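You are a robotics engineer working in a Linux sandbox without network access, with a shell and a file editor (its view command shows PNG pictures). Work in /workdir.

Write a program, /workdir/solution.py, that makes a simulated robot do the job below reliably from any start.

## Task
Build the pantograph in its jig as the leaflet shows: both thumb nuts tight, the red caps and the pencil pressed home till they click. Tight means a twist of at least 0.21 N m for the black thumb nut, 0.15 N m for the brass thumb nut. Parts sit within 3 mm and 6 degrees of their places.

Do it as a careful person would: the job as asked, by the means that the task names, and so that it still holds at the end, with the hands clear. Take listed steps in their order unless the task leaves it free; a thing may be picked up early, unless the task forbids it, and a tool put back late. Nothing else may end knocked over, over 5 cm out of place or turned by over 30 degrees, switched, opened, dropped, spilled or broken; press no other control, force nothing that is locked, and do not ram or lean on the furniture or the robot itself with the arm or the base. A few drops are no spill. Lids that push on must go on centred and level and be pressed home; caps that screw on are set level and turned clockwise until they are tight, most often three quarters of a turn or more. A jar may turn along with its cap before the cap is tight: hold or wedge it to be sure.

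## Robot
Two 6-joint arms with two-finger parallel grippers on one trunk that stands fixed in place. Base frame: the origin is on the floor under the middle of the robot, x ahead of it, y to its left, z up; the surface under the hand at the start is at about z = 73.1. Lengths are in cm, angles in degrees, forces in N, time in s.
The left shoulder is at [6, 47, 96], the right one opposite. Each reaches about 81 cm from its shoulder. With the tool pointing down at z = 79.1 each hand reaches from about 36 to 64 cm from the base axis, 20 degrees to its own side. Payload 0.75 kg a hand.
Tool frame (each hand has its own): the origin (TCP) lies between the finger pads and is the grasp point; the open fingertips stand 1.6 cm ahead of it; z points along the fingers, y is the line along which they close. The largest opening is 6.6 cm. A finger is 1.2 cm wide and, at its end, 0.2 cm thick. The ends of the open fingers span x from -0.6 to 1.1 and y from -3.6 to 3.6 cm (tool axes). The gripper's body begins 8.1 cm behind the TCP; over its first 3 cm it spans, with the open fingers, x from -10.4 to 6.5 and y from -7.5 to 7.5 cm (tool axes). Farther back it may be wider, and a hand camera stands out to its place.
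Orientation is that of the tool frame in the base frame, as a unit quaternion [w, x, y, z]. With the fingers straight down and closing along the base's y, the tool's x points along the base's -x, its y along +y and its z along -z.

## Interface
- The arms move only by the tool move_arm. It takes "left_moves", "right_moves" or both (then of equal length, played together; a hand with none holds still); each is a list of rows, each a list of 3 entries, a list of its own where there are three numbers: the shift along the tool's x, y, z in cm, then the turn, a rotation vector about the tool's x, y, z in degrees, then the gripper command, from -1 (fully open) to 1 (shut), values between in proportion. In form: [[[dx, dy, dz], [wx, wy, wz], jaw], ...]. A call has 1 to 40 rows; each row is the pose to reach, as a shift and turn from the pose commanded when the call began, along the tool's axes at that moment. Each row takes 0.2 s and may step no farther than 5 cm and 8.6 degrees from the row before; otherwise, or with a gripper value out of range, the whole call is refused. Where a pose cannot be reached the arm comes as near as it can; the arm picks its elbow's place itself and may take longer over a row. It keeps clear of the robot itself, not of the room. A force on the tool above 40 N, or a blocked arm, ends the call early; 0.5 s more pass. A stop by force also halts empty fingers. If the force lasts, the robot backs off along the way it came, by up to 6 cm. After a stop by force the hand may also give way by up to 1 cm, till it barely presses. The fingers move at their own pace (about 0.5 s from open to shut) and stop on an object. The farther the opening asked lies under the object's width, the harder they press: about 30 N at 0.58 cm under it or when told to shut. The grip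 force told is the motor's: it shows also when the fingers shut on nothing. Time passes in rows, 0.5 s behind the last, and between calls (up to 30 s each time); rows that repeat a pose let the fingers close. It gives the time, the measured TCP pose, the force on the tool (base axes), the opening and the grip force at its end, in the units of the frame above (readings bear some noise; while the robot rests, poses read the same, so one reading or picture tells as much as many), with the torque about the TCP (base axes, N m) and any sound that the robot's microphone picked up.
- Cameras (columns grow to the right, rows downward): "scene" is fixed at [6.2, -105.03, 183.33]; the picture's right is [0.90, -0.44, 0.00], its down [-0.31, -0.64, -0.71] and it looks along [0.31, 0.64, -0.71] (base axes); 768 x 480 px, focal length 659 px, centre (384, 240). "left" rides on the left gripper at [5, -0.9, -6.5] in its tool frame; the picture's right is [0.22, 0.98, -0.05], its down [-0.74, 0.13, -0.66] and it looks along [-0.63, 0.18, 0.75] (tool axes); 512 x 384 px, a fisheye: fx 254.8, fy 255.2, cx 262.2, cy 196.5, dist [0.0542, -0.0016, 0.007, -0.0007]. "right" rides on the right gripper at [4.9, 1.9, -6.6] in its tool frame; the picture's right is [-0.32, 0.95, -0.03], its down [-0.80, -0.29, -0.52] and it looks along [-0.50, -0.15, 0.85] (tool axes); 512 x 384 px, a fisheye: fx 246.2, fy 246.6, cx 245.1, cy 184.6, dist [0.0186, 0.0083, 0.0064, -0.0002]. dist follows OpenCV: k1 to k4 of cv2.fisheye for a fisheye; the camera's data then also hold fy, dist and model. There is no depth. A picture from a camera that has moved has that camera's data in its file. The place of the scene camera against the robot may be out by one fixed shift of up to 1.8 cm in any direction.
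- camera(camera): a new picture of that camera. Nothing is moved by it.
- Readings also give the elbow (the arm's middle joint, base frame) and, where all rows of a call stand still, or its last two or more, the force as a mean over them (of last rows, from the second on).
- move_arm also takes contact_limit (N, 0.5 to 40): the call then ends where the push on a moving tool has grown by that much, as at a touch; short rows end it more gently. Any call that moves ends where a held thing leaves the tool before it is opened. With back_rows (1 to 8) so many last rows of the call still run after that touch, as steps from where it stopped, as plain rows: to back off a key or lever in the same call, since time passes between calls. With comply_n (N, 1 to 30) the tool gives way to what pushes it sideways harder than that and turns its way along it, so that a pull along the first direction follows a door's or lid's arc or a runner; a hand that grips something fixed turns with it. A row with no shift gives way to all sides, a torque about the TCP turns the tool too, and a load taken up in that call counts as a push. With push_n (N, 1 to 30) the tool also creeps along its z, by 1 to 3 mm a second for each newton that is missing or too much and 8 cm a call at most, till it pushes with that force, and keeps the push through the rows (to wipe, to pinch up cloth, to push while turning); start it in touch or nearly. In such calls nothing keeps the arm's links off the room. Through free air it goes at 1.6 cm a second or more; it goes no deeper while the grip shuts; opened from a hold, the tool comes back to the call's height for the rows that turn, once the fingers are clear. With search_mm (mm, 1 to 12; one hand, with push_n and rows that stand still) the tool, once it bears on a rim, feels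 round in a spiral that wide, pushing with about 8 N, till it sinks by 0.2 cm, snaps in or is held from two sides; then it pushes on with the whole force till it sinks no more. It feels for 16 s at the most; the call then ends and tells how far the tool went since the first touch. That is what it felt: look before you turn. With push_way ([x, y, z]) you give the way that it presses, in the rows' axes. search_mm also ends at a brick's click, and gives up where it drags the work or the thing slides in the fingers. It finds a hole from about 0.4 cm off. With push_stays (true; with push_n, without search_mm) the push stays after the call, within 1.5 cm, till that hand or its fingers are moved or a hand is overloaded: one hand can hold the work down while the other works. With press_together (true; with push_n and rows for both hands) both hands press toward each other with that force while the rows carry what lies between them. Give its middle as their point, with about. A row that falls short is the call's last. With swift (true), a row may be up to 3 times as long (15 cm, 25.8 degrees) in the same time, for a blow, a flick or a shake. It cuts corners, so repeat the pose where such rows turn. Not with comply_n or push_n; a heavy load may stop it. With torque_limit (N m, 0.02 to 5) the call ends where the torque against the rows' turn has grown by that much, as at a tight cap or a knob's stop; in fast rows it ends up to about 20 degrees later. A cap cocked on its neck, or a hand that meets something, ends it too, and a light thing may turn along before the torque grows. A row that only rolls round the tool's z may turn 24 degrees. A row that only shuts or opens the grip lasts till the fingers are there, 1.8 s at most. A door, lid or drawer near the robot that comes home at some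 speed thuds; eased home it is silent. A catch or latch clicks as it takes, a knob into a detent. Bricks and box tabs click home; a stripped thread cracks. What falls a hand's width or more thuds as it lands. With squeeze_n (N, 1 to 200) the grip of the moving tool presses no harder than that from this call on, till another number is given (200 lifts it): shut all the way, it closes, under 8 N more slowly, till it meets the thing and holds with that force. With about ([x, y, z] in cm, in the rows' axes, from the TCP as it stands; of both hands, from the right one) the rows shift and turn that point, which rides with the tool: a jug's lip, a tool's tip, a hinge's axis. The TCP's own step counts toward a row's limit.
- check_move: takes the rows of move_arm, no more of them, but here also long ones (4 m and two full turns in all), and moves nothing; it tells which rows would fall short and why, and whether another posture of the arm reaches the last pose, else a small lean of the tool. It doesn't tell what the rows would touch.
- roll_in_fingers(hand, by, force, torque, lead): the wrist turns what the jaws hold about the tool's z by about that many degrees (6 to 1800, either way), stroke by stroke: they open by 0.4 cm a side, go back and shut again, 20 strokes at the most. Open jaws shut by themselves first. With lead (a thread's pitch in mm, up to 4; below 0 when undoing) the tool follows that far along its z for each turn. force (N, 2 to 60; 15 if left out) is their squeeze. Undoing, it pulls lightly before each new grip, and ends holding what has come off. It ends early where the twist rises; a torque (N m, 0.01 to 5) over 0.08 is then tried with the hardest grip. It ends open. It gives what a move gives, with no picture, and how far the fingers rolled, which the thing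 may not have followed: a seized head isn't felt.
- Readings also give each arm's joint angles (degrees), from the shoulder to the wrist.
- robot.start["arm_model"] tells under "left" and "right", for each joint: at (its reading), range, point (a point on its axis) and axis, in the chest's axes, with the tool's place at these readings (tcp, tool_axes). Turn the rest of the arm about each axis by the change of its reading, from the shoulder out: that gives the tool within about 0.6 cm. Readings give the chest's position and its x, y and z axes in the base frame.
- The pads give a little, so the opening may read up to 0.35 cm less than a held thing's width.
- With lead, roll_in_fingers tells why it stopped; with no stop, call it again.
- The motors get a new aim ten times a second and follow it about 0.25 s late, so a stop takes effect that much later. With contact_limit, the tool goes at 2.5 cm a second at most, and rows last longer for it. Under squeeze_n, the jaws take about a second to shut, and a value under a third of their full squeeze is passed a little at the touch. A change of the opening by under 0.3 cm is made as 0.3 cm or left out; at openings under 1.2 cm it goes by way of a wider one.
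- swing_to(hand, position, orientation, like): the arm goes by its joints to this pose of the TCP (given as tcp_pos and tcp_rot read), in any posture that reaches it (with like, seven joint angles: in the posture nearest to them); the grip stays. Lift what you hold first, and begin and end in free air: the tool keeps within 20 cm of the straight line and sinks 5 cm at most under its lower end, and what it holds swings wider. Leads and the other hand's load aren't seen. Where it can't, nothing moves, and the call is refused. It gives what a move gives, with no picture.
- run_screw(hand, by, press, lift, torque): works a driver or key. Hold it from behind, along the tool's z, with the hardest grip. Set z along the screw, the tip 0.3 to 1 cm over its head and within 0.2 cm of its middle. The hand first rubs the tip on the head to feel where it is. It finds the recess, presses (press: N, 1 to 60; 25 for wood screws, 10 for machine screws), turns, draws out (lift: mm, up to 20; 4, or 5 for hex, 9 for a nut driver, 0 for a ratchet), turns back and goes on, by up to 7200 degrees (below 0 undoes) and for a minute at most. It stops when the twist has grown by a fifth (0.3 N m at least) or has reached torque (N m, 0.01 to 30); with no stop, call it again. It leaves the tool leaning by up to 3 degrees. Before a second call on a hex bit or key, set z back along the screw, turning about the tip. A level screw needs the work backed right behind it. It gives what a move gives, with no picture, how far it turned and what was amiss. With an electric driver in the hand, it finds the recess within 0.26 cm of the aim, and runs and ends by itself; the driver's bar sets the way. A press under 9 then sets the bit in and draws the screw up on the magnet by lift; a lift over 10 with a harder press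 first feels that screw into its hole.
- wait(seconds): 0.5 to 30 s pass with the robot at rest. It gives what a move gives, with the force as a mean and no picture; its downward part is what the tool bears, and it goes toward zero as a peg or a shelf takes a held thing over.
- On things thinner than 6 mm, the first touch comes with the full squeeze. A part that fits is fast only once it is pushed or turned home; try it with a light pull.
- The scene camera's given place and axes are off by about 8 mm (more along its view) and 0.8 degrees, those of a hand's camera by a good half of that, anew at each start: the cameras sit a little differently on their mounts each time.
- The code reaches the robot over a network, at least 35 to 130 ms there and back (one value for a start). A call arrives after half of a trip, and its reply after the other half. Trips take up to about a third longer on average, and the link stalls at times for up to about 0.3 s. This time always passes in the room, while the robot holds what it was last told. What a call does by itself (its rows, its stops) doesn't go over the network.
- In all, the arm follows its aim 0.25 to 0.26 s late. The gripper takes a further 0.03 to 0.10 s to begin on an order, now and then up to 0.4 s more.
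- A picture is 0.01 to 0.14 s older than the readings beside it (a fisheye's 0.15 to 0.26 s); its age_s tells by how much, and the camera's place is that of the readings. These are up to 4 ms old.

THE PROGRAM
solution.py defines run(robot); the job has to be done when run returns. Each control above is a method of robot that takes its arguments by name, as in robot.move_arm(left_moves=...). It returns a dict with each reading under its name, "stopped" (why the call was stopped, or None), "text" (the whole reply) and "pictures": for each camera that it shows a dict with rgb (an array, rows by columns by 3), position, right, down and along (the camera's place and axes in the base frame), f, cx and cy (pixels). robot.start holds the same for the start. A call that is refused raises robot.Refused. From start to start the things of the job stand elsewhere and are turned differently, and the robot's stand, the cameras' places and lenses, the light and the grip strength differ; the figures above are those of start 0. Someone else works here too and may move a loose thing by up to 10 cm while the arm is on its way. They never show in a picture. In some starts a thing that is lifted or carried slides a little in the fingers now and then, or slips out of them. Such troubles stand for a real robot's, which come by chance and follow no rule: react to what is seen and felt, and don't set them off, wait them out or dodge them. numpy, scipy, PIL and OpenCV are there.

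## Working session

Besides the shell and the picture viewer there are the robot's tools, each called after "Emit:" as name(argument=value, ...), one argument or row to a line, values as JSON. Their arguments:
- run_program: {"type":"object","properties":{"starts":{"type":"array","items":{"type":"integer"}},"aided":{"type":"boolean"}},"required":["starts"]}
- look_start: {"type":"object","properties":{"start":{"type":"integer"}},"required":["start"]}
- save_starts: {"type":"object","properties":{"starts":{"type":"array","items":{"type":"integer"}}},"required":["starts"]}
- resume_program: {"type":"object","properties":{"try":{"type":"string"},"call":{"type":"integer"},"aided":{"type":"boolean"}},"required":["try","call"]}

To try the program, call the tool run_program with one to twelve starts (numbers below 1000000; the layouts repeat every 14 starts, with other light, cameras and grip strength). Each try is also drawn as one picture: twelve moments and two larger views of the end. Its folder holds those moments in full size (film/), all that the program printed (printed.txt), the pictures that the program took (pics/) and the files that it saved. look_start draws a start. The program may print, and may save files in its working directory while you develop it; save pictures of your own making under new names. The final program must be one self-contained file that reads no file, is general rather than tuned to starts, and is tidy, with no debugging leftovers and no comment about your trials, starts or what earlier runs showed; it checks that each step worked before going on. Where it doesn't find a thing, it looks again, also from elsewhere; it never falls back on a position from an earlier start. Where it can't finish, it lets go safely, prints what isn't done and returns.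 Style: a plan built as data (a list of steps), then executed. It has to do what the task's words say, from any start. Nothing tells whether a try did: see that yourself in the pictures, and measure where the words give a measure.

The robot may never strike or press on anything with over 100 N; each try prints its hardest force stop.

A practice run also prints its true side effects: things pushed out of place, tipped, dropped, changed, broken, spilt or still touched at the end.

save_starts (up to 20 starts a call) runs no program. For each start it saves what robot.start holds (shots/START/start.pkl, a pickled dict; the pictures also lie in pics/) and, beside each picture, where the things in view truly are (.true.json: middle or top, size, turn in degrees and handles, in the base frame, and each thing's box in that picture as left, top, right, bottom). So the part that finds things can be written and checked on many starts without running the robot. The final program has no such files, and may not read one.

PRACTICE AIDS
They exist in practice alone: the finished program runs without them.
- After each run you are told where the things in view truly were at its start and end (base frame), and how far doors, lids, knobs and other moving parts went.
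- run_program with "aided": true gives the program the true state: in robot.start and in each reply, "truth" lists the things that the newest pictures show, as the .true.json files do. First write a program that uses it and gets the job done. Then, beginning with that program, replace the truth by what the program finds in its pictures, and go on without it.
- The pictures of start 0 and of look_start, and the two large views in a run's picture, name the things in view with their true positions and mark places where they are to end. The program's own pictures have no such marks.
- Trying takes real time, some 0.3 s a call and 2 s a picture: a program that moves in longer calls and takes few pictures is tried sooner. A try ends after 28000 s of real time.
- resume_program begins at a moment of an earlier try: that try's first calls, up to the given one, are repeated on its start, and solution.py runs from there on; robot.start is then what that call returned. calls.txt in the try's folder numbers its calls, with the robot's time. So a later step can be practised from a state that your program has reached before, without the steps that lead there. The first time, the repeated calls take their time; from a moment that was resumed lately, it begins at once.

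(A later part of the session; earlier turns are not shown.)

```bash
cd /workdir && ls -la . src dev && wc -l src/*
```

```text
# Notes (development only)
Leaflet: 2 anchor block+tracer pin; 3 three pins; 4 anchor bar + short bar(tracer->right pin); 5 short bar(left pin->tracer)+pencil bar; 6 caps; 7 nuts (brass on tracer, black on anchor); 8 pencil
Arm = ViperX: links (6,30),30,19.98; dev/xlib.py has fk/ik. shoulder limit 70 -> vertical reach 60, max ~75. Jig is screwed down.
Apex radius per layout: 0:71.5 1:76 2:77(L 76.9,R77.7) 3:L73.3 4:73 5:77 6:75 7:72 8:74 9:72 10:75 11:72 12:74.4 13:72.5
Overhead posture is BLOCKED (arm near body at q1<-93.5): not usable. Far apex ideas: tilted pin insertion, fingertip grips, press via held nut.
.:
total 88
drwxr-xr-x 10 agent agent  4096 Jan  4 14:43 .
drwxr-xr-x 22 root  root   4096 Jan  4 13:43 ..
drwxr-xr-x  2 agent agent  4096 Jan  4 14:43 __pycache__
drwxr-xr-x  2 agent agent  4096 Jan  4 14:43 dev
drwxr-xr-x  2 agent agent  4096 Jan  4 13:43 pics
drwxr-xr-x 17 agent agent  4096 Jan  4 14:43 runs
drwxr-xr-x 36 agent agent  4096 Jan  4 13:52 shots
-rw-r--r--  1 agent agent 44498 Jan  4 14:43 solution.py
drwxr-xr-x  2 agent agent  4096 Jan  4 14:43 src
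drwxr-xr-x  3 agent agent  4096 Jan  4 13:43 start0
drwxr-xr-x  2 agent agent  4096 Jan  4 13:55 tmp

dev:
total 820
drwxr-xr-x  2 agent agent   4096 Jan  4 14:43 .
drwxr-xr-x 10 agent agent   4096 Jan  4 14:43 ..
-rw-r--r--  1 agent agent   2057 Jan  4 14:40 col1.py
-rw-r--r--  1 agent agent  41969 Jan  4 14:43 core.py
-rw-r--r--  1 agent agent    984 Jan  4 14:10 crops.py
-rw-r--r--  1 agent agent    701 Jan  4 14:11 data.py
-rw-r--r--  1 agent agent    370 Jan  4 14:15 dims.json
-rw-r--r--  1 agent agent   2447 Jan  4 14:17 fing1.py
-rw-r--r--  1 agent agent  29518 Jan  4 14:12 fit1.pkl
-rw-r--r--  1 agent agent   2633 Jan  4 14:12 fit1.py
-rw-r--r--  1 agent agent  98395 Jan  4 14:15 fit2.pkl
-rw-r--r--  1 agent agent   1785 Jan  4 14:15 fit2.py
-rw-r--r--  1 agent agent  32374 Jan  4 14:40 fit3.pkl
-rw-r--r--  1 agent agent   4204 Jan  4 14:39 fit3.py
-rw-r--r--  1 agent agent   4612 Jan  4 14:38 fit3b.py
-rw-r--r--  1 agent agent   1396 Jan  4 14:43 harness.py
-rw-r--r--  1 agent agent   2280 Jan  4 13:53 jigpos.py
-rw-r--r--  1 agent agent 172396 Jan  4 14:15 kin1.pkl
-rw-r--r--  1 agent agent   1154 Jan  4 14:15 kin1.py
-rw-r--r--  1 agent agent 310638 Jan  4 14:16 kin2.pkl
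-rw-r--r--  1 agent agent   2250 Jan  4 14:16 kin2.py
-rw-r--r--  1 agent agent   1730 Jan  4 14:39 kin3.py
-rwxr-xr-x  1 agent agent    144 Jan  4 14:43 mk.sh
-rw-r--r--  1 agent agent   2768 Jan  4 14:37 models.py
-rw-r--r--  1 agent agent    545 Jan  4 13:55 mont.py
-rw-r--r--  1 agent agent    651 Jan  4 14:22 plot.py
-rw-r--r--  1 agent agent   1153 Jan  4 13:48 util.py
-rw-r--r--  1 agent agent   7199 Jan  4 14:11 vis.py
-rw-r--r--  1 agent agent   1117 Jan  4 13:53 x2.py
-rw-r--r--  1 agent agent    996 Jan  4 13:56 x3.py
-rw-r--r--  1 agent agent   1247 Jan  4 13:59 x4.py
-rw-r--r--  1 agent agent   2374 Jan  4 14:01 x5.py
-rw-r--r--  1 agent agent   1235 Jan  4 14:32 x6.py
-rw-r--r--  1 agent agent   1133 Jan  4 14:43 x7.py
-rw-r--r--  1 agent agent   4819 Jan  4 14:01 xlib.py
-rw-r--r--  1 agent agent   1351 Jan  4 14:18 ylib.py

src:
total 64
drwxr-xr-x  2 agent agent  4096 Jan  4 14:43 .
drwxr-xr-x 10 agent agent  4096 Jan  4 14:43 ..
-rw-r--r--  1 agent agent   727 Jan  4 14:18 00_head.py
-rw-r--r--  1 agent agent  4580 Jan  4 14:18 10_geometry.py
-rw-r--r--  1 agent agent  9840 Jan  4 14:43 20_solids.py
-rw-r--r--  1 agent agent 13442 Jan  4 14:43 30_vision.py
-rw-r--r--  1 agent agent  5908 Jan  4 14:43 40_arm.py
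-rw-r--r--  1 agent agent  7472 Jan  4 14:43 50_cell.py
   23 src/00_head.py
  132 src/10_geometry.py
  185 src/20_solids.py
  255 src/30_vision.py
  134 src/40_arm.py
  147 src/50_cell.py
  876 total
```

```bash
cd /workdir && cat src/00_head.py src/10_geometry.py src/20_solids.py
```

```text
"""Builds the pantograph in its jig.

The jig doubles as a calibration target: a few hand-camera pictures of it give
each arm's joint offsets and camera mount.  From then on every part is found,
and followed in the fingers, by fitting the edges of a small solid model to the
pictures.  PLAN lists the leaflet's steps; each one is carried out and checked.

Lengths are in cm and joint angles in degrees; poses are 4 x 4 matrices.
"""
import itertools
from collections import namedtuple

import cv2
import numpy as np
from scipy.optimize import least_squares
from scipy.spatial import ConvexHull, cKDTree
from scipy.spatial.transform import Rotation


class Failed(Exception):
    """A step, or a part of one, did not work."""


# ---------------------------------------------------------------- geometry

X, Y, Z = np.eye(3)


def pose(place=(0, 0, 0), axes=np.eye(3)):
    place, axes = np.asarray(place, float), np.asarray(axes)
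    T = np.zeros(np.broadcast_shapes(place.shape[:-1], axes.shape[:-2]) + (4, 4))
    T[..., :3, :3], T[..., :3, 3], T[..., 3, 3] = axes, place, 1
    return T


def turn(axis, degrees):
    """The pose(s) turned about coordinate axis 0, 1 or 2."""
    a = np.radians(degrees)
    T = np.broadcast_to(np.eye(4), np.shape(a) + (4, 4)).copy()
    i, j = (axis + 1) % 3, (axis + 2) % 3
    T[..., i, i] = T[..., j, j] = np.cos(a)
    T[..., j, i], T[..., i, j] = np.sin(a), -np.sin(a)
    return T


def inv(T):
    R = np.swapaxes(T[..., :3, :3], -1, -2)
    return pose(-(R @ T[..., :3, 3:])[..., 0], R)


def apply(T, points):
    points = np.asarray(points, float)
    if points.ndim == 1:
        return T[..., :3, :3] @ points + T[..., :3, 3]
    return points @ np.swapaxes(T[..., :3, :3], -1, -2) + T[..., None, :3, 3]


def length(v):
    return np.linalg.norm(v, axis=-1)


def unit(v):
    return v / np.maximum(length(v), 1e-12)[..., None]


def nudge(T, step):
    """T shifted by step[:3] and turned about its own origin by step[3:] (radians)."""
    step = np.asarray(step, float)
    return pose(T[:3, 3] + step[:3], cv2.Rodrigues(step[3:])[0] @ T[:3, :3])


def difference(A, B):
    """The step that nudges B to A."""
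    spin = Rotation.from_matrix(A[:3, :3] @ B[:3, :3].T).as_rotvec()
    return np.r_[A[:3, 3] - B[:3, 3], spin]


def raised(T, by):
    return pose(np.multiply.outer(by, Z)) @ T


def bearing(v):
    return np.degrees(np.arctan2(v[..., 1], v[..., 0]))


def tilt(T):
    return np.degrees(np.arccos(np.clip(T[..., 2, 2], -1, 1)))


def wrap(angle, period=360):
    return (angle + period / 2) % period - period / 2


# -------------------------------------------------------------- kinematics

SHOULDER = {"left": np.array([6, 47, 96.]), "right": np.array([6, -47, 96.])}
JOINT_SIGN = {"left": np.array([-1, 1, 1, -1, 1, -1.]), "right": np.ones(6)}
JOINT_AXIS = (2, 1, 1, 2, 1, 2)
LINKS = pose([(0, 0, 0), (6, 0, 30), (0, 0, 20), (0, 0, 10), (0, 0, 7), (0, 0, 12.96)])
UPPER_ARM, FOREARM, HAND = np.hypot(6, 30), 30., 19.96
CRANK = np.degrees(np.arctan2(6, 30))
LOWEST = np.array([-175, -85, 2, -175, -105, -175.])
HIGHEST = np.array([175, 70, 178, 175, 126, 175.])


def links(side, q):
    """The frames at the far ends of the six links; the last is the tool's."""
    T, frames = pose(SHOULDER[side]), []
    for j, axis in enumerate(JOINT_AXIS):
        T = T @ turn(axis, q[..., j]) @ LINKS[j]
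        frames.append(T)
    return frames


def forward(side, q):
    return links(side, np.asarray(q, float))[-1]


def jacobian(side, q, point=None):
    """The step (see nudge) of a point that rides on the tool, per degree of each joint."""
    frames = links(side, q)
    point = frames[-1][:3, 3] if point is None else point
    axes = np.array([T[:3, axis] for T, axis in zip(frames, JOINT_AXIS)])
    hubs = np.array([SHOULDER[side]] + [T[:3, 3] for T in frames[:-1]])
    return np.radians(np.c_[np.cross(axes, point - hubs), axes].T)


def inverse(side, T):
    """Joint angles for the tool pose(s), elbow up; NaN where the arm is too short."""
    wrist = T[..., :3, 3] - HAND * T[..., :3, 2] - SHOULDER[side]
    span = length(wrist)
    with np.errstate(invalid="ignore"):
        at_shoulder = np.arccos((UPPER_ARM**2 + span**2 - FOREARM**2) / (2 * UPPER_ARM * span))
        at_elbow = np.arccos((UPPER_ARM**2 + FOREARM**2 - span**2) / (2 * UPPER_ARM * FOREARM))
    q0 = bearing(wrist)
    q1 = np.degrees(np.arccos(wrist[..., 2] / span) - at_shoulder) - CRANK
    q2 = 180 - np.degrees(at_elbow) + CRANK
    rest = turn(1, -q1 - q2) @ turn(2, -q0) @ T
    q3 = wrap(bearing(rest[..., :3, 2]), 180)
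    rest = turn(2, -q3) @ rest
    q4 = np.degrees(np.arctan2(rest[..., 0, 2], rest[..., 2, 2]))
    q5 = np.degrees(np.arctan2(rest[..., 1, 0], rest[..., 1, 1]))
    return np.stack([q0, q1, q2, q3, q4, q5], -1)


def read_joints(side, reply):
    """The joint readings, made finer by the reading of the tool's pose."""
    q = np.delete(reply[side + "_joint angles"], 2) * JOINT_SIGN[side]
    axes = Rotation.from_quat(np.roll(reply[side + "_tcp_rot"], -1)).as_matrix()
    gap = difference(pose(reply[side + "_tcp_pos"], axes), forward(side, q))
    weight = np.repeat([1 / .008, 1 / .0006], 3)
    J = jacobian(side, q) * weight[:, None]
    return q + np.linalg.solve(J.T @ J + np.eye(6) / .03**2, J.T @ (gap * weight))


# ------------------------------------------------------------------ solids

# Middle and spread of log(R/G), log(B/G) and log(G), taking the table as white.
COLOURS = {
    "table": ((0, 0, -.05), (.04, .04, .25)),
    "plate": ((-.30, -.07, -.8), (.08, .09, .45)),
    "board": ((-.165, .125, -1), (.05, .06, .5)),
    "wood": ((.14, -.2, -1.4), (.11, .1, .55)),
    "pale wood": ((.16, -.31, -.4), (.06, .1, .35)),
    "red wood": ((.43, -.17, -1.1), (.12, .11, .4)),
    "tube": ((.3, -.4, -.95), (.09, .12, .4)),
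    "grey": ((-.05, .065, -1), (.05, .055, .45)),
    "steel": ((-.02, .03, -.45), (.06, .06, .5)),
    "white": ((.01, -.015, -.35), (.045, .045, .35)),
    "black": ((-.035, .04, -1.75), (.07, .08, .4)),
    "brass": ((.2, -1, -.6), (.12, .35, .7)),
    "red": ((1.4, .05, -1.6), (.45, .35, .8)),
    "green": ((-.8, -.44, -.75), (.22, .18, .4)),
}
TINTS = np.array(list(COLOURS.values()))


def box(x, y, z):
    """The corners of a box; a single number stands for a span of minus to plus that."""
    spans = [s if np.ndim(s) else (-s, s) for s in (x, y, z)]
    return np.array(list(itertools.product(*spans)), float)


def ring(radius, z, at=(0, 0), sides=20):
    a = (np.arange(sides) + .5) * 2 * np.pi / sides
    radius = radius * 2 / (1 + np.cos(np.pi / sides))
    return np.c_[at[0] + radius * np.cos(a), at[1] + radius * np.sin(a), np.full(sides, z)]


def lathe(*profile, at=(0, 0), sides=20):
    """The corners of a turned piece with a convex profile of (radius, z) pairs."""
    return np.vstack([ring(radius, z, at, sides) for radius, z in profile])


def oblong(x, y, z):
    return np.array([(x, y, z), (-x, y, z), (-x, -y, z), (x, -y, z)])


class Solid:
    """A union of convex pieces, with points along its edges to match with pictures.

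    pieces are (colour, corners); holes are (colour, rim), anticlockwise seen from outside.
    """

    def __init__(self, pieces, holes=(), scale=1.):
        self.planes, self.balls, edges = [], [], []
        names = list(COLOURS)
        for colour, corners in pieces:
            corners = corners * scale
            hull = ConvexHull(corners)
            normals, middle = hull.equations[:, :3], corners.mean(0)
            self.planes.append(np.unique(hull.equations.round(5), axis=0))
            self.balls.append((middle, length(corners - middle).max()))
            for (face, k), other in np.ndenumerate(hull.neighbors):
                if other > face and normals[face] @ normals[other] < .9999:
                    a, b = corners[np.delete(hull.simplices[face], k)]
                    edges.append((a, b, normals[face], normals[other], names.index(colour), False))
        for colour, rim in holes:
            up = unit(np.cross(rim[1] - rim[0], rim[2] - rim[1]))
            for a, b in zip(rim * scale, np.roll(rim, -1, 0) * scale):
                edges.append((a, b, up, unit(np.cross(up, b - a)), names.index(colour), True))
        a, b, first, second, colour, rim = map(np.array, zip(*edges))
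        counts = np.maximum(1, np.round(length(b - a) / .2)).astype(int)
        i = np.repeat(np.arange(len(edges)), counts)
        self.steps = ((b - a) / counts[:, None])[i]
        self.points = a[i] + self.steps * np.concatenate([np.arange(n) + .5 for n in counts])[:, None]
        self.sides, self.tints, self.rim = np.stack([first[i], second[i]]), TINTS[colour[i]], rim[i]
        self.sharp = (first * second).sum(1)[i] < .72
        self.rank = np.arange(len(i)) * .618034 % 1
        self.corners = np.vstack([corners for _, corners in pieces]) * scale
        self.low, self.high = self.corners.min(0), self.corners.max(0)
        cloud = np.vstack([self.corners, self.points])
        self.cloud = cloud[np.unique(np.round(cloud / .45), axis=0, return_index=True)[1]]
        inner = np.random.default_rng(0).uniform(self.low, self.high, (1500, 3))
        depth = np.array([(inner @ p[:, :3].T + p[:, 3]).max(1) for p in self.planes])
        deep = np.flatnonzero(depth.min(0) < -.12)[:24]
        self.inner = inner[deep]
        self.inner_tints = TINTS[[names.index(pieces[k][0]) for k in depth.argmin(0)[deep]]]

    def facing(self, eye):
        """Which edge points show as an outline or a crease from the eye."""
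        first, second = ((eye - self.points) * self.sides).sum(-1) > 0
        return np.flatnonzero(np.where(self.rim, first, (first ^ second) | (first & self.sharp)))

    def hides(self, eye, points, grow=-.01):
        """Whether the solid stands between the eye and each of the points."""
        hidden, rays = np.zeros(len(points), bool), points - eye
        squares = (rays * rays).sum(1)
        for planes, (middle, radius) in zip(self.planes, self.balls):
            nearest = eye + rays * np.clip(rays @ (middle - eye) / squares, 0, 1)[:, None]
            i = np.flatnonzero(~hidden & (length(nearest - middle) < radius + 2 * abs(grow)))
            slope = planes[:, :3] @ rays[i].T + 1e-12
            t = (grow - planes[:, :3] @ eye - planes[:, 3])[:, None] / slope
            enter = np.where(slope < 0, t, 0).max(0, initial=0)
            hidden[i] = enter < np.where(slope > 0, t, 1).min(0, initial=1)
        return hidden

    def distance(self, points, far=4.):
        """How far the points are outside the solid, up to `far`; never too much."""
        flat = points.reshape(-1, 3)
        gaps, squares = np.full(len(flat), far), np.einsum("ij,ij->i", flat, flat)
        for planes, (middle, radius) in zip(self.planes, self.balls):
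            i = np.flatnonzero(squares - 2 * flat @ middle < (radius + far)**2 - middle @ middle)
            gaps[i] = np.minimum(gaps[i], (planes[:, :3] @ flat[i].T + planes[:, 3:]).max(0))
        return gaps.reshape(points.shape[:-1])


# The jig's frame has its origin on the plate under the tracer and x towards the apex.
# Sizes are those of a kit whose long bars measure 30 cm; each kit's scale is measured.
PITCH = 14.03
STATIONS = {"tracer": (0, 0), "anchor": (0, 18.036), "left": (10.748, 9.018),
            "apex": (21.496, 0), "right": (10.748, -9.018), "pencil": (0, -18.036)}
PLATE, BOARD, RAIL, BAR, DECK = .84, .64, 1.45, .615, 1.42


def make_jig(scale):
    outline = [(-3.61, -21.08), (2.11, -21.08), (24.51, -3.12), (24.51, 3.12), (3.1, 22.17),
               (-3.61, 22.17)]
    frame = np.append(STATIONS["anchor"], 0)
    rest = apply(pose((2.79, -15.68, 0)) @ turn(2, 40), box(.715, 1.335, (0, 2.09)))
    pivots = [STATIONS[name] for name in ("left", "apex", "right")]
    fittings = [box(1.39, 1.39, (0, 1.195)), box(2.335, 2.95, (0, .62)) + frame, rest]
    fittings += [lathe((1.395, 0), (1.395, .845), at=at) for at in pivots]
    rims = [oblong(.78, .78, 1.195), oblong(1.73, 2.36, .62) + frame]
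    rims += [ring(.752, .845, at) for at in pivots]
    plate = np.array([(x, y, z) for x, y in outline for z in (-PLATE, 0)])
    return Solid([("plate", plate)] + [("wood", piece) for piece in fittings],
                 [("wood", rim) for rim in rims], scale)


def bar(colour, half, holes):
    ends = [lathe((.985, 0), (.985, BAR), at=(x, 0), sides=18) for x in (-half, half)]
    return [(colour, np.vstack(ends))], [(colour, ring(r, BAR, (x, 0))) for x, r in holes]


def nut(colour, radius, hub, bore):
    return ([(colour, lathe((radius, .48), (radius, 1.56))), (colour, lathe((hub, 0), (hub, .48)))],
            [(colour, ring(bore, 1.56)), (colour, ring(bore, 0)[::-1])])


def make_parts(scale):
    """The parts' solids, each with its origin under its middle as it stands upright."""
    inner = [(x, .355) for x in (-PITCH / 3, 0, PITCH / 3)]
    plank, holes = bar("pale wood", PITCH, inner + [(-PITCH, .355)])
    shapes = {
        "anchor block": ([("grey", box(2.275, 1.66, (0, 1.4))),
                          ("steel", lathe((.355, 1.4), (.355, 2.92), (.25, 3.04)))], []),
        "tracer pin": ([("brass", box(.725, .725, (.6, 1.4))),
                        ("brass", lathe((.05, 0), (.26, .6))),
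                        ("brass", lathe((.265, 1.4), (.265, 3.4), (.17, 3.51)))], []),
        "pivot pin": ([("white", lathe((.72, 0), (.72, 1.36))),
                       ("white", lathe((.3, 1.36), (.3, 3.48), (.15, 3.675)))], []),
        "anchor bar": bar("pale wood", PITCH, inner + [(-PITCH, .45), (PITCH, .355)]),
        "short bar": bar("red wood", PITCH / 2, [(-PITCH / 2, .365), (PITCH / 2, .365)]),
        "pencil bar": (plank + [("brass", lathe((.78, BAR), (.78, 2.07), at=(PITCH, 0)))],
                       holes + [("brass", ring(.415, 2.07, (PITCH, 0)))]),
        "red cap": ([("red", lathe((.82, 0), (.82, 1.28), (.66, 1.46)))], []),
        "brass thumb nut": nut("brass", 1.27, .6, .315),
        "black thumb nut": nut("black", 1.62, .75, .415),
        "pencil": ([("green", lathe((.365, 1.), (.365, 8.77))),
                    ("green", lathe((.66, 4.1), (.66, 5.55))),
                    ("pale wood", lathe((.04, 0), (.36, 1.)))], []),
        "pencil stand": ([("tube", lathe((.76, 0), (.76, 4.6)))], []),
        "tracer stand": ([("wood", box(1.395, 1.395, (0, 1.17)))], []),
    }
    return {name: Solid(*shape, scale) for name, shape in shapes.items()}


# One finger in the tool's frame, with y counted outwards from its pad.
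FINGER = Solid([("black", np.vstack([box((-.13, .8), (0, .2), (1.5, 1.58)),
                                     box((-1.3, 2), (.5, 2.2), (-4.1, -4)),
                                     box((-2.2, 2.05), (.7, 2.6), (-8.1, -6))])),
                ("black", np.vstack([box((1, 2), (.53, 2.5), (-6, -4)),
                                     box((1, 2.7), (.58, 2.55), (-5.5, -4.5))]))])
PALM = Solid([("black", box((-2.5, 2.5), 7.5, (-10, -6.5))),
              ("black", box((-3, 3), 3.5, (-16, -8))),
              ("black", box((2, 6.6), 3.4, (-11, -6.3))),
              ("black", box((-10.4, -2), 2.3, (-15, -9)))])
```

```bash
cd /workdir && cat src/30_vision.py src/40_arm.py
```

```text
# ------------------------------------------------------------------ vision

WOBBLE = np.repeat([.04, .0015], 3)      # how far a calibrated camera may be from its reckoned pose
Edges = namedtuple("Edges", "points normals tints crowded")


class Thing:
    """Something on the table: its solid, where it is believed to be, and how surely."""

    def __init__(self, name, solid, T):
        self.name, self.solid, self.T = name, solid, T
        self.slack = np.zeros((6, 6))    # maps six unit errors to a step (see nudge)
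        self.match = 0.                  # the share of its edges that the last pictures showed
        self.seen = 0                    # how many edge points were in view there
        self.built = False

    @property
    def middle(self):
        return apply(self.T, (self.solid.low + self.solid.high) / 2)

    def hides(self, eye, points, grow=-.01):
        back = inv(self.T)
        return self.solid.hides(apply(back, eye), apply(back, points), grow)


def likeness(tint, wanted):
    """From 0 to 1, how well measured tints agree with (middle, spread) pairs."""
    wanted = np.asarray(wanted)
    return 1 / (1 + ((((tint - wanted[..., 0, :]) / wanted[..., 1, :])**2).sum(-1) / 5)**2)


class View:
    """One fisheye picture with the pose of its camera."""

    def __init__(self, picture, T):
        self.focal = np.array([picture["f"], picture["fy"]])
        self.centre = np.array([picture["cx"], picture["cy"]])
        self.bend = np.append(np.array(picture["dist"])[::-1], 1)
        self.T = self.reckoned = T
        self.slack = WOBBLE
        self.image = cv2.GaussianBlur(np.float32(picture["rgb"]), (0, 0), .7)
        self.size = np.array(self.image.shape[1::-1])
        self.slopes = [cv2.Sobel(self.image, -1, d, 1 - d, scale=1 / 8) for d in (1, 0)]
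        self.noise = max(.25, float(np.median(length(self.slopes[0][::3, ::3]))))
        self.grid = np.stack(np.meshgrid(*(np.arange(1.5, n, 4) for n in self.size)), -1)
        self.rays = self.unproject(self.grid).reshape(-1, 3)
        self.free = np.ones(self.image.shape[:2], bool)
        self.cover(self.rays[:, 2] < np.cos(1.05))
        self.tint, self.ridges = None, {}

    def balance(self, white):
        red, green, blue = np.moveaxis(np.log((self.image + 4) / np.float32(white + 4)), -1, 0)
        self.tint = cv2.GaussianBlur(np.dstack([red - green, blue - green, green]), (0, 0), .7)

    def cover(self, rays):
        """Leaves out the pixels round the given ones of self.rays."""
        mask = np.uint8(rays).reshape(self.grid.shape[:2]) * 255
        self.free &= cv2.resize(mask, tuple(self.size)) == 0

    def project(self, points, T=np.eye(4)):
        """The pixels of points that are given in the frame(s) T."""
        p = apply(inv(self.T) @ T, points)
        radius = np.hypot(p[..., 0], p[..., 1]) + 1e-9
        angle = np.arctan2(radius, p[..., 2])
        spread = angle * np.polyval(self.bend, np.minimum(angle * angle, 2.)) / radius
        return self.centre + self.focal * p[..., :2] * spread[..., None]

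    def unproject(self, pixels):
        flat = (pixels - self.centre) / self.focal
        angles = np.linspace(0, 1.4, 200)
        angle = np.interp(length(flat), angles * np.polyval(self.bend, angles**2), angles)[..., None]
        return np.concatenate([unit(flat) * np.sin(angle), np.cos(angle)], -1)

    def on_level(self, z, rays=None):
        """Where rays, in the camera's frame, meet the level z."""
        ways = (self.rays if rays is None else rays) @ self.T[:3, :3].T
        return self.T[:3, 3] + ways * ((z - self.T[2, 3]) / np.minimum(ways[:, 2], -.02))[:, None]

    def index(self, pixels):
        """Rows and columns of the pixels, and whether each shows anything of use."""
        whole = np.rint(pixels).astype(int)
        inside = ((whole >= 3) & (whole < self.size - 3)).all(-1)
        at = whole[..., 1] * inside, whole[..., 0] * inside
        return at, inside & self.free[at]

    def edges(self, solid, T, others=(), spacing=2.5):
        """The solid's edge points that should show, with their outward normals in the picture."""
        eye = apply(inv(T), self.T[:3, 3])
        i = solid.facing(eye)
        pixels = self.project(solid.points[i], T)
        along = self.project(solid.points[i] + solid.steps[i] / 100, T) - pixels
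        keep = self.index(pixels)[1]
        keep[keep] = ~solid.hides(eye, solid.points[i[keep]])
        for other in others:
            keep[keep] = ~other.hides(self.T[:3, 3], apply(T, solid.points[i[keep]]))
        i, pixels, along = i[keep], pixels[keep], along[keep]
        normals = unit(along[:, ::-1] * (1, -1))
        outward = solid.sides[1, i] + solid.sides[0, i] * ~solid.rim[i, None]
        outward = self.project(solid.points[i] + outward / 100, T) - pixels
        normals *= np.where((normals * outward).sum(1) < 0, -1, 1)[:, None]
        a, b = cKDTree(pixels).query_pairs(4.5, output_type="ndarray").T
        gap = np.abs(((pixels[a] - pixels[b]) * normals[a]).sum(1))
        twins = (gap > .7) & (gap < 3.4) & (np.abs((normals[a] * normals[b]).sum(1)) > .96)
        crowded = np.isin(np.arange(len(i)), np.r_[a[twins], b[twins]])
        keep = solid.rank[i] < 100 * length(along) / spacing
        return Edges(solid.points[i[keep]], normals[keep], solid.tints[i[keep]], crowded[keep])

    def offsets(self, pixels, edges, spread):
        """How far along their normals the picture's edges lie from the pixels, and how surely."""
        steps = np.arange(-int(2.5 * spread) - 4, int(2.5 * spread) + 3)
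        lines = np.float32(pixels[:, None] + edges.normals[:, None] * steps[:, None])
        gx, gy, tint = (cv2.remap(m, lines, None, cv2.INTER_LINEAR) for m in self.slopes + [self.tint])
        nx, ny = edges.normals.T[..., None, None]
        slope, askew = length(gx * nx + gy * ny) / self.noise, length(gx * ny - gy * nx) / self.noise
        before, peak, after = slope[:, 2:-2], slope[:, 3:-1], slope[:, 4:]
        found = (peak > before) & (peak >= after) & (peak > 2.2) & (askew[:, 3:-1] < .45 * peak + 1)
        found &= self.index(lines[:, 3:-1])[1]
        offset = steps[3:-1] + found * .5 * (before - after) / np.minimum(before - 2 * peak + after, -1e-6)
        weight = found * peak / (peak + 6) * np.exp(-.5 * (offset / spread)**2)
        weight *= .1 + .9 * likeness(tint[:, 1:-3], edges.tints[:, None])
        total = weight.sum(1)
        return (weight * offset).sum(1) / (total + 1e-12), total / (total + .06)

    def ridge(self, width):
        """For eight directions, how clearly an edge runs within `width` of each pixel."""
        if width not in self.ridges:
            gx, gy = self.slopes
            xx, xy, yy = (np.einsum("ijk,ijk->ij", a, b) for a, b in ((gx, gx), (gx, gy), (gy, gy)))
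            maps = []
            for angle in np.arange(8) * np.pi / 4:
                swing = (xx - yy) / 2 * np.float32(np.cos(angle)) + xy * np.float32(np.sin(angle))
                excess = np.sqrt(np.abs((xx + yy) / 2 + swing)) - np.sqrt(np.abs((xx + yy) / 2 - swing))
                excess = np.maximum(cv2.blur(excess, (3, 3)) / self.noise - .5, 0)
                excess = cv2.dilate(excess / (excess + 4), np.ones((2 * width + 1,) * 2))
                maps.append(cv2.GaussianBlur(excess, (0, 0), .3 + .7 * width))
            self.ridges[width] = np.array(maps)
        return self.ridges[width]


def colour_score(views, solid, poses):
    """For each pose, how far the solid's inside shows its colours."""
    good, count = 0, 4
    for view in views:
        at, shown = view.index(view.project(solid.inner, poses))
        good = good + (likeness(view.tint[at], solid.inner_tints) * shown).sum(-1)
        count = count + shown.sum(-1)
    return good / count


def edge_score(views, solid, poses, width, others=()):
    """For each of several like poses, how far the solid's edges lie on the pictures' edges."""
    good, count = np.zeros(len(poses)), 6
    for view in views:
        edges = view.edges(solid, poses[0], others)
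        some = slice(None, None, len(edges.points) // 50 + 1)
        direction = np.rint(bearing(edges.normals[some]) / 22.5).astype(int) % 8
        at, shown = view.index(view.project(edges.points[some], poses))
        good += np.where(shown, view.ridge(width)[(direction,) + at], .2).sum(-1)
        count += len(direction)
    return good / count


def grope(views, thing, others=()):
    """The pose within the thing's slack that suits the pictures best, to a pixel or two."""
    random, best = np.random.default_rng(1), np.zeros((1, 6))
    for spread, width in ((1.2, 2), (.5, 2), (.25, 0), (.12, 0)):
        tries = np.vstack([best, best[random.integers(len(best), size=600)]
                           + random.normal(size=(600, 6)) * spread])
        steps = tries @ thing.slack.T
        poses = pose(thing.T[:3, 3] + steps[:, :3],
                     Rotation.from_rotvec(steps[:, 3:]).as_matrix() @ thing.T[:3, :3])
        score = edge_score(views, thing.solid, poses, width, others) - .003 * (tries**2).sum(1)
        best = tries[np.argsort(-score - .4 * colour_score(views, thing.solid, poses))[:12]]
    return nudge(thing.T, thing.slack @ best[0])


def fit(views, loose, fixed, starts=None, spreads=(2, 1.4, 1, .8)):
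    """Moves the cameras and the loose things, within their slack, onto the pictures' edges.

    Returns the information matrix of the steps, the loose things' first.
    """
    movers, things = list(loose) + list(views), list(loose) + list(fixed)
    beliefs = [thing.T for thing in loose] + [view.reckoned for view in views]
    firmness = [np.linalg.inv(t.slack @ t.slack.T + np.diag(WOBBLE / 10)**2) for t in loose]
    firmness += [np.diag(view.slack**-2.) for view in views]
    for thing, T in zip(loose, starts or ()):
        thing.T = T
    for round_, spread in enumerate(spreads):
        H, pull = np.zeros((6 * len(movers),) * 2), np.zeros(6 * len(movers))
        for k, (mover, belief, firm) in enumerate(zip(movers, beliefs, firmness)):
            H[6 * k:6 * k + 6, 6 * k:6 * k + 6] = firm
            pull[6 * k:6 * k + 6] = firm @ difference(belief, mover.T)
        if round_ % 2 == 0:
            shown = {(view, thing): view.edges(thing.solid, thing.T, [t for t in things if t is not thing])
                     for view in views for thing in things if thing in loose or thing.name == "jig"}
        weights = {thing: [] for _, thing in shown}
        for (view, thing), edges in shown.items():
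            if not len(edges.points):
                continue
            points = apply(thing.T, edges.points)
            pixels = view.project(points)
            slope = np.stack([((view.project(points + d / 1e3) - pixels) * edges.normals).sum(1)
                              for d in (X, Y, Z)], 1) * 1e3
            offset, weight = view.offsets(pixels, edges, spread)
            weights[thing].extend(weight)
            weight = weight * np.where(edges.crowded, .15, 1) / spread**2
            A = np.zeros((len(points), len(movers), 6))
            for mover, sign in ((view, -1), (thing, 1)):
                if mover in movers:
                    A[:, movers.index(mover)] = sign * np.c_[slope, np.cross(points - mover.T[:3, 3], slope)]
            A = A.reshape(len(points), -1)
            H += A.T @ (A * weight[:, None])
            pull += A.T @ (weight * offset)
        for mover, step in zip(movers, np.linalg.solve(H, pull).reshape(-1, 6)):
            mover.T = nudge(mover.T, step)
    for thing, weight in weights.items():
        thing.seen, thing.match = len(weight), sum(weight) / (len(weight) + 2)
    return H


def blobs(view, colour):
    """The patches of a colour, largest first, as masks over view.rays."""
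    at, shown = view.index(view.grid)
    mask = np.uint8(shown & (likeness(view.tint[at], COLOURS[colour]) > .5))
    _, labels, stats, _ = cv2.connectedComponentsWithStats(mask, connectivity=4)
    return [labels.ravel() == 1 + k for k in np.argsort(-stats[1:, 4]) if stats[1 + k, 4] > 15]


def rough_jig(view, jig, guesses, slack):
    """The jig's pose, to some millimetres, from where the picture is green and where white."""
    patches = blobs(view, "plate")
    if not patches:
        return None
    at, shown = view.index(view.grid)
    bare = shown & (likeness(view.tint[at], COLOURS["table"]) > .3)
    green = patches[0].reshape(bare.shape)
    near = [cv2.dilate(np.uint8(mask), np.ones((5, 5))) > 0 for mask in (bare, green)]
    sparse = np.arange(bare.size).reshape(bare.shape) % 37 == 0
    inside, outside = (view.rays[(mask & (by | sparse)).ravel()] for mask, by in zip((green, bare), near))
    rays, sign = np.vstack([inside, outside]), np.repeat([1, -1], [len(inside), len(outside)])
    walls = jig.planes[0][np.abs(jig.planes[0][:, 2]) < .5]

    def misfit(step, guess):
        camera = inv(nudge(guess, step * slack)) @ view.T
        ways = rays @ camera[:3, :3].T
        reach = camera[2, 3] / np.maximum(-ways[:, 2], .05)
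        beyond = ((camera[:3, 3] + ways * reach[:, None]) @ walls[:, :3].T + walls[:, 3]).max(1)
        return np.r_[np.maximum(0, sign * beyond / reach * 200 + 3), 3 * step]

    fits = [(least_squares(misfit, np.zeros(6), args=(guess,), loss="soft_l1", f_scale=3,
                           max_nfev=40), guess) for guess in guesses]
    best, guess = min(fits, key=lambda pair: pair[0].cost)
    return nudge(guess, best.x * slack)


# -------------------------------------------------------------------- arms

OPEN = 6.6
PARKED = np.array([0, -25, 115, 0, 75, 0.])
DROOP = np.array([0, 0, .3, 0, .12, 0])          # reading less aim, in the middle of the friction
FRICTION = np.array([.13, 0, .35, .08, .08, .08])


def solve(side, q, T, grip=np.eye(4), locked=False, firm=6.):
    """Joint angles near q that bring `grip`, a frame on the tool, as near as can be to T.

    `firm` is the shift in cm that weighs as much as a radian; `locked` keeps the shoulder still.
    """
    start, q = q, np.array(q, float)
    weight = np.r_[1, 1, 1, np.ones(3) * firm]
    drag = np.array([1, 1e4 if locked else 1, 1, 1, 1, 1]) * .003
    for _ in range(5):
        now = forward(side, q) @ grip
        A = np.vstack([jacobian(side, q, now[:3, 3]) * weight[:, None], np.diag(drag)])
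        step = np.linalg.lstsq(A, np.r_[difference(T, now) * weight, (start - q) * drag], rcond=None)[0]
        q += step / max(1, np.abs(step).max() / 15)
    return q


class Arm:
    """One arm.  Joint angles are the true ones, that is, readings plus calibrated offsets."""

    def __init__(self, robot, side):
        self.robot, self.side = robot, side
        self.offsets = np.zeros(6)
        self.base = np.eye(4)            # from the arm's own frame to the common one
        self.sag = {-1: 3.4, 1: .3}      # the shoulder's lag when it lifts and when it lowers
        self.trim = np.zeros(6)
        self.opening = OPEN
        self.held, self.grip = None, np.eye(4)
        self.note(robot.start)
        self.aim, self.adrift = self.reading, True
        picture = robot.start["pictures"][side]
        axes = Rotation.from_matrix(np.array([picture[k] for k in ("right", "down", "along")]).T)
        self.mount = inv(self.tool) @ pose(picture["position"], axes.as_matrix())
        self.white = None

    def note(self, reply):
        self.reply, self.reading = reply, read_joints(self.side, reply)
        self.width = reply[self.side + "_grip_width"]

    @property
    def q(self):
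        return self.reading + self.offsets

    @property
    def tool(self):
        return self.tool_at(self.q)

    def tool_at(self, q):
        return self.base @ forward(self.side, q)

    def joints_for(self, T):
        return inverse(self.side, inv(self.base) @ T)

    def near(self, q, T, **how):
        return solve(self.side, q, inv(self.base) @ T, **how)

    def load(self, q):
        """The weight's moment about the shoulder; about 1 at the jig."""
        frames = links(self.side, q)
        out = [length(frames[k][..., :2, 3] - SHOULDER[self.side][:2]) for k in (1, 3, 5)]
        return np.maximum(.3, (.45 * out[0] + .41 * out[1] + .14 * out[2]) / 43.5)

    def swing(self, aim):
        """Aims at joint readings outright, which also tells exactly what the command is."""
        T = forward(self.side, aim)
        self.note(self.robot.swing_to(
            hand=self.side, position=T[:3, 3].tolist(),
            orientation=np.roll(Rotation.from_matrix(T[:3, :3]).as_quat(), 1).tolist(),
            like=np.insert(aim * JOINT_SIGN[self.side], 2, 0).tolist()))
        self.aim, self.adrift = aim, False

    def play(self, aims, **options):
        """Sends joint aims as rows; returns False if the robot stopped the call."""
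        rows = [self.aim]
        for aim in np.clip(aims, LOWEST, HIGHEST - .05):
            step = difference(forward(self.side, aim), forward(self.side, rows[-1]))
            count = int(max(length(step[:3]) / 4.5, length(step[3:]) / .135)) + 1
            rows.extend(np.linspace(rows[-1], aim, count + 1)[1:])
        for first in range(1, len(rows), 40):
            batch = np.array(rows[first:first + 40])
            steps = inv(forward(self.side, self.aim)) @ forward(self.side, batch)
            spins = Rotation.from_matrix(steps[:, :3, :3]).as_rotvec(degrees=True)
            jaw = float(np.clip(1 - 2 * self.opening / OPEN, -1, 1))
            moves = [[step[:3, 3].tolist(), spin.tolist(), jaw] for step, spin in zip(steps, spins)]
            self.note(self.robot.move_arm(**{self.side + "_moves": moves}, **options))
            self.aim = batch[-1]
            if self.reply["stopped"] or "measured one" in self.reply["text"]:
                self.aim, self.adrift = self.reading, True
                return False
        return True

    def follow(self, path, rest=0, learn=True, **options):
        """Moves along joint angles, one to a row, aiming past them by the joints' friction."""
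        path = np.array([self.q, *path])
        moves = np.diff(path, axis=0)
        ways, way = [], np.zeros(6)
        for move in [moves[0], *moves]:
            way = np.clip(way + move / (.5 * FRICTION + .02), -1, 1)
            ways.append(way)
        ways, load = np.array(ways), self.load(path)
        lag = DROOP - FRICTION * ways
        lag[:, 1] = load * np.interp(ways[:, 1], (-1, 1), (self.sag[-1], self.sag[1]))
        aims = path - self.offsets - lag + self.trim
        if abs(aims[0, 1] - self.aim[1]) < .5 or len(path) == 2:
            aims = aims[1:]
        done = self.play([*aims] + [aims[-1]] * rest, **options)
        if done and learn and abs(way[1]) == 1 and abs(path[-1, 1] - path[max(0, len(path) - 5), 1]) > 1:
            sag = (self.reading[1] - self.aim[1]) / load[-1]
            self.sag[way[1]] += np.clip(.3 * (sag - self.sag[way[1]]), -.3, .3)
        return done

    def glide(self, q, rest=0):
        self.trim[:] = 0
        return self.follow(between(self.q, q), rest)

    def fingers(self, opening, **options):
        self.opening = opening
        self.play([self.aim] * 2, **options)


def between(a, b):
    """Joint angles from after a up to b, in steps that make an easy pace."""
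    span = np.abs(b - a)
    count = int(max(span[:3].max() / 3, span[3:5].max() / 6, span[5] / 7.5)) + 1
    return np.linspace(a, b, count + 1)[1:]
```

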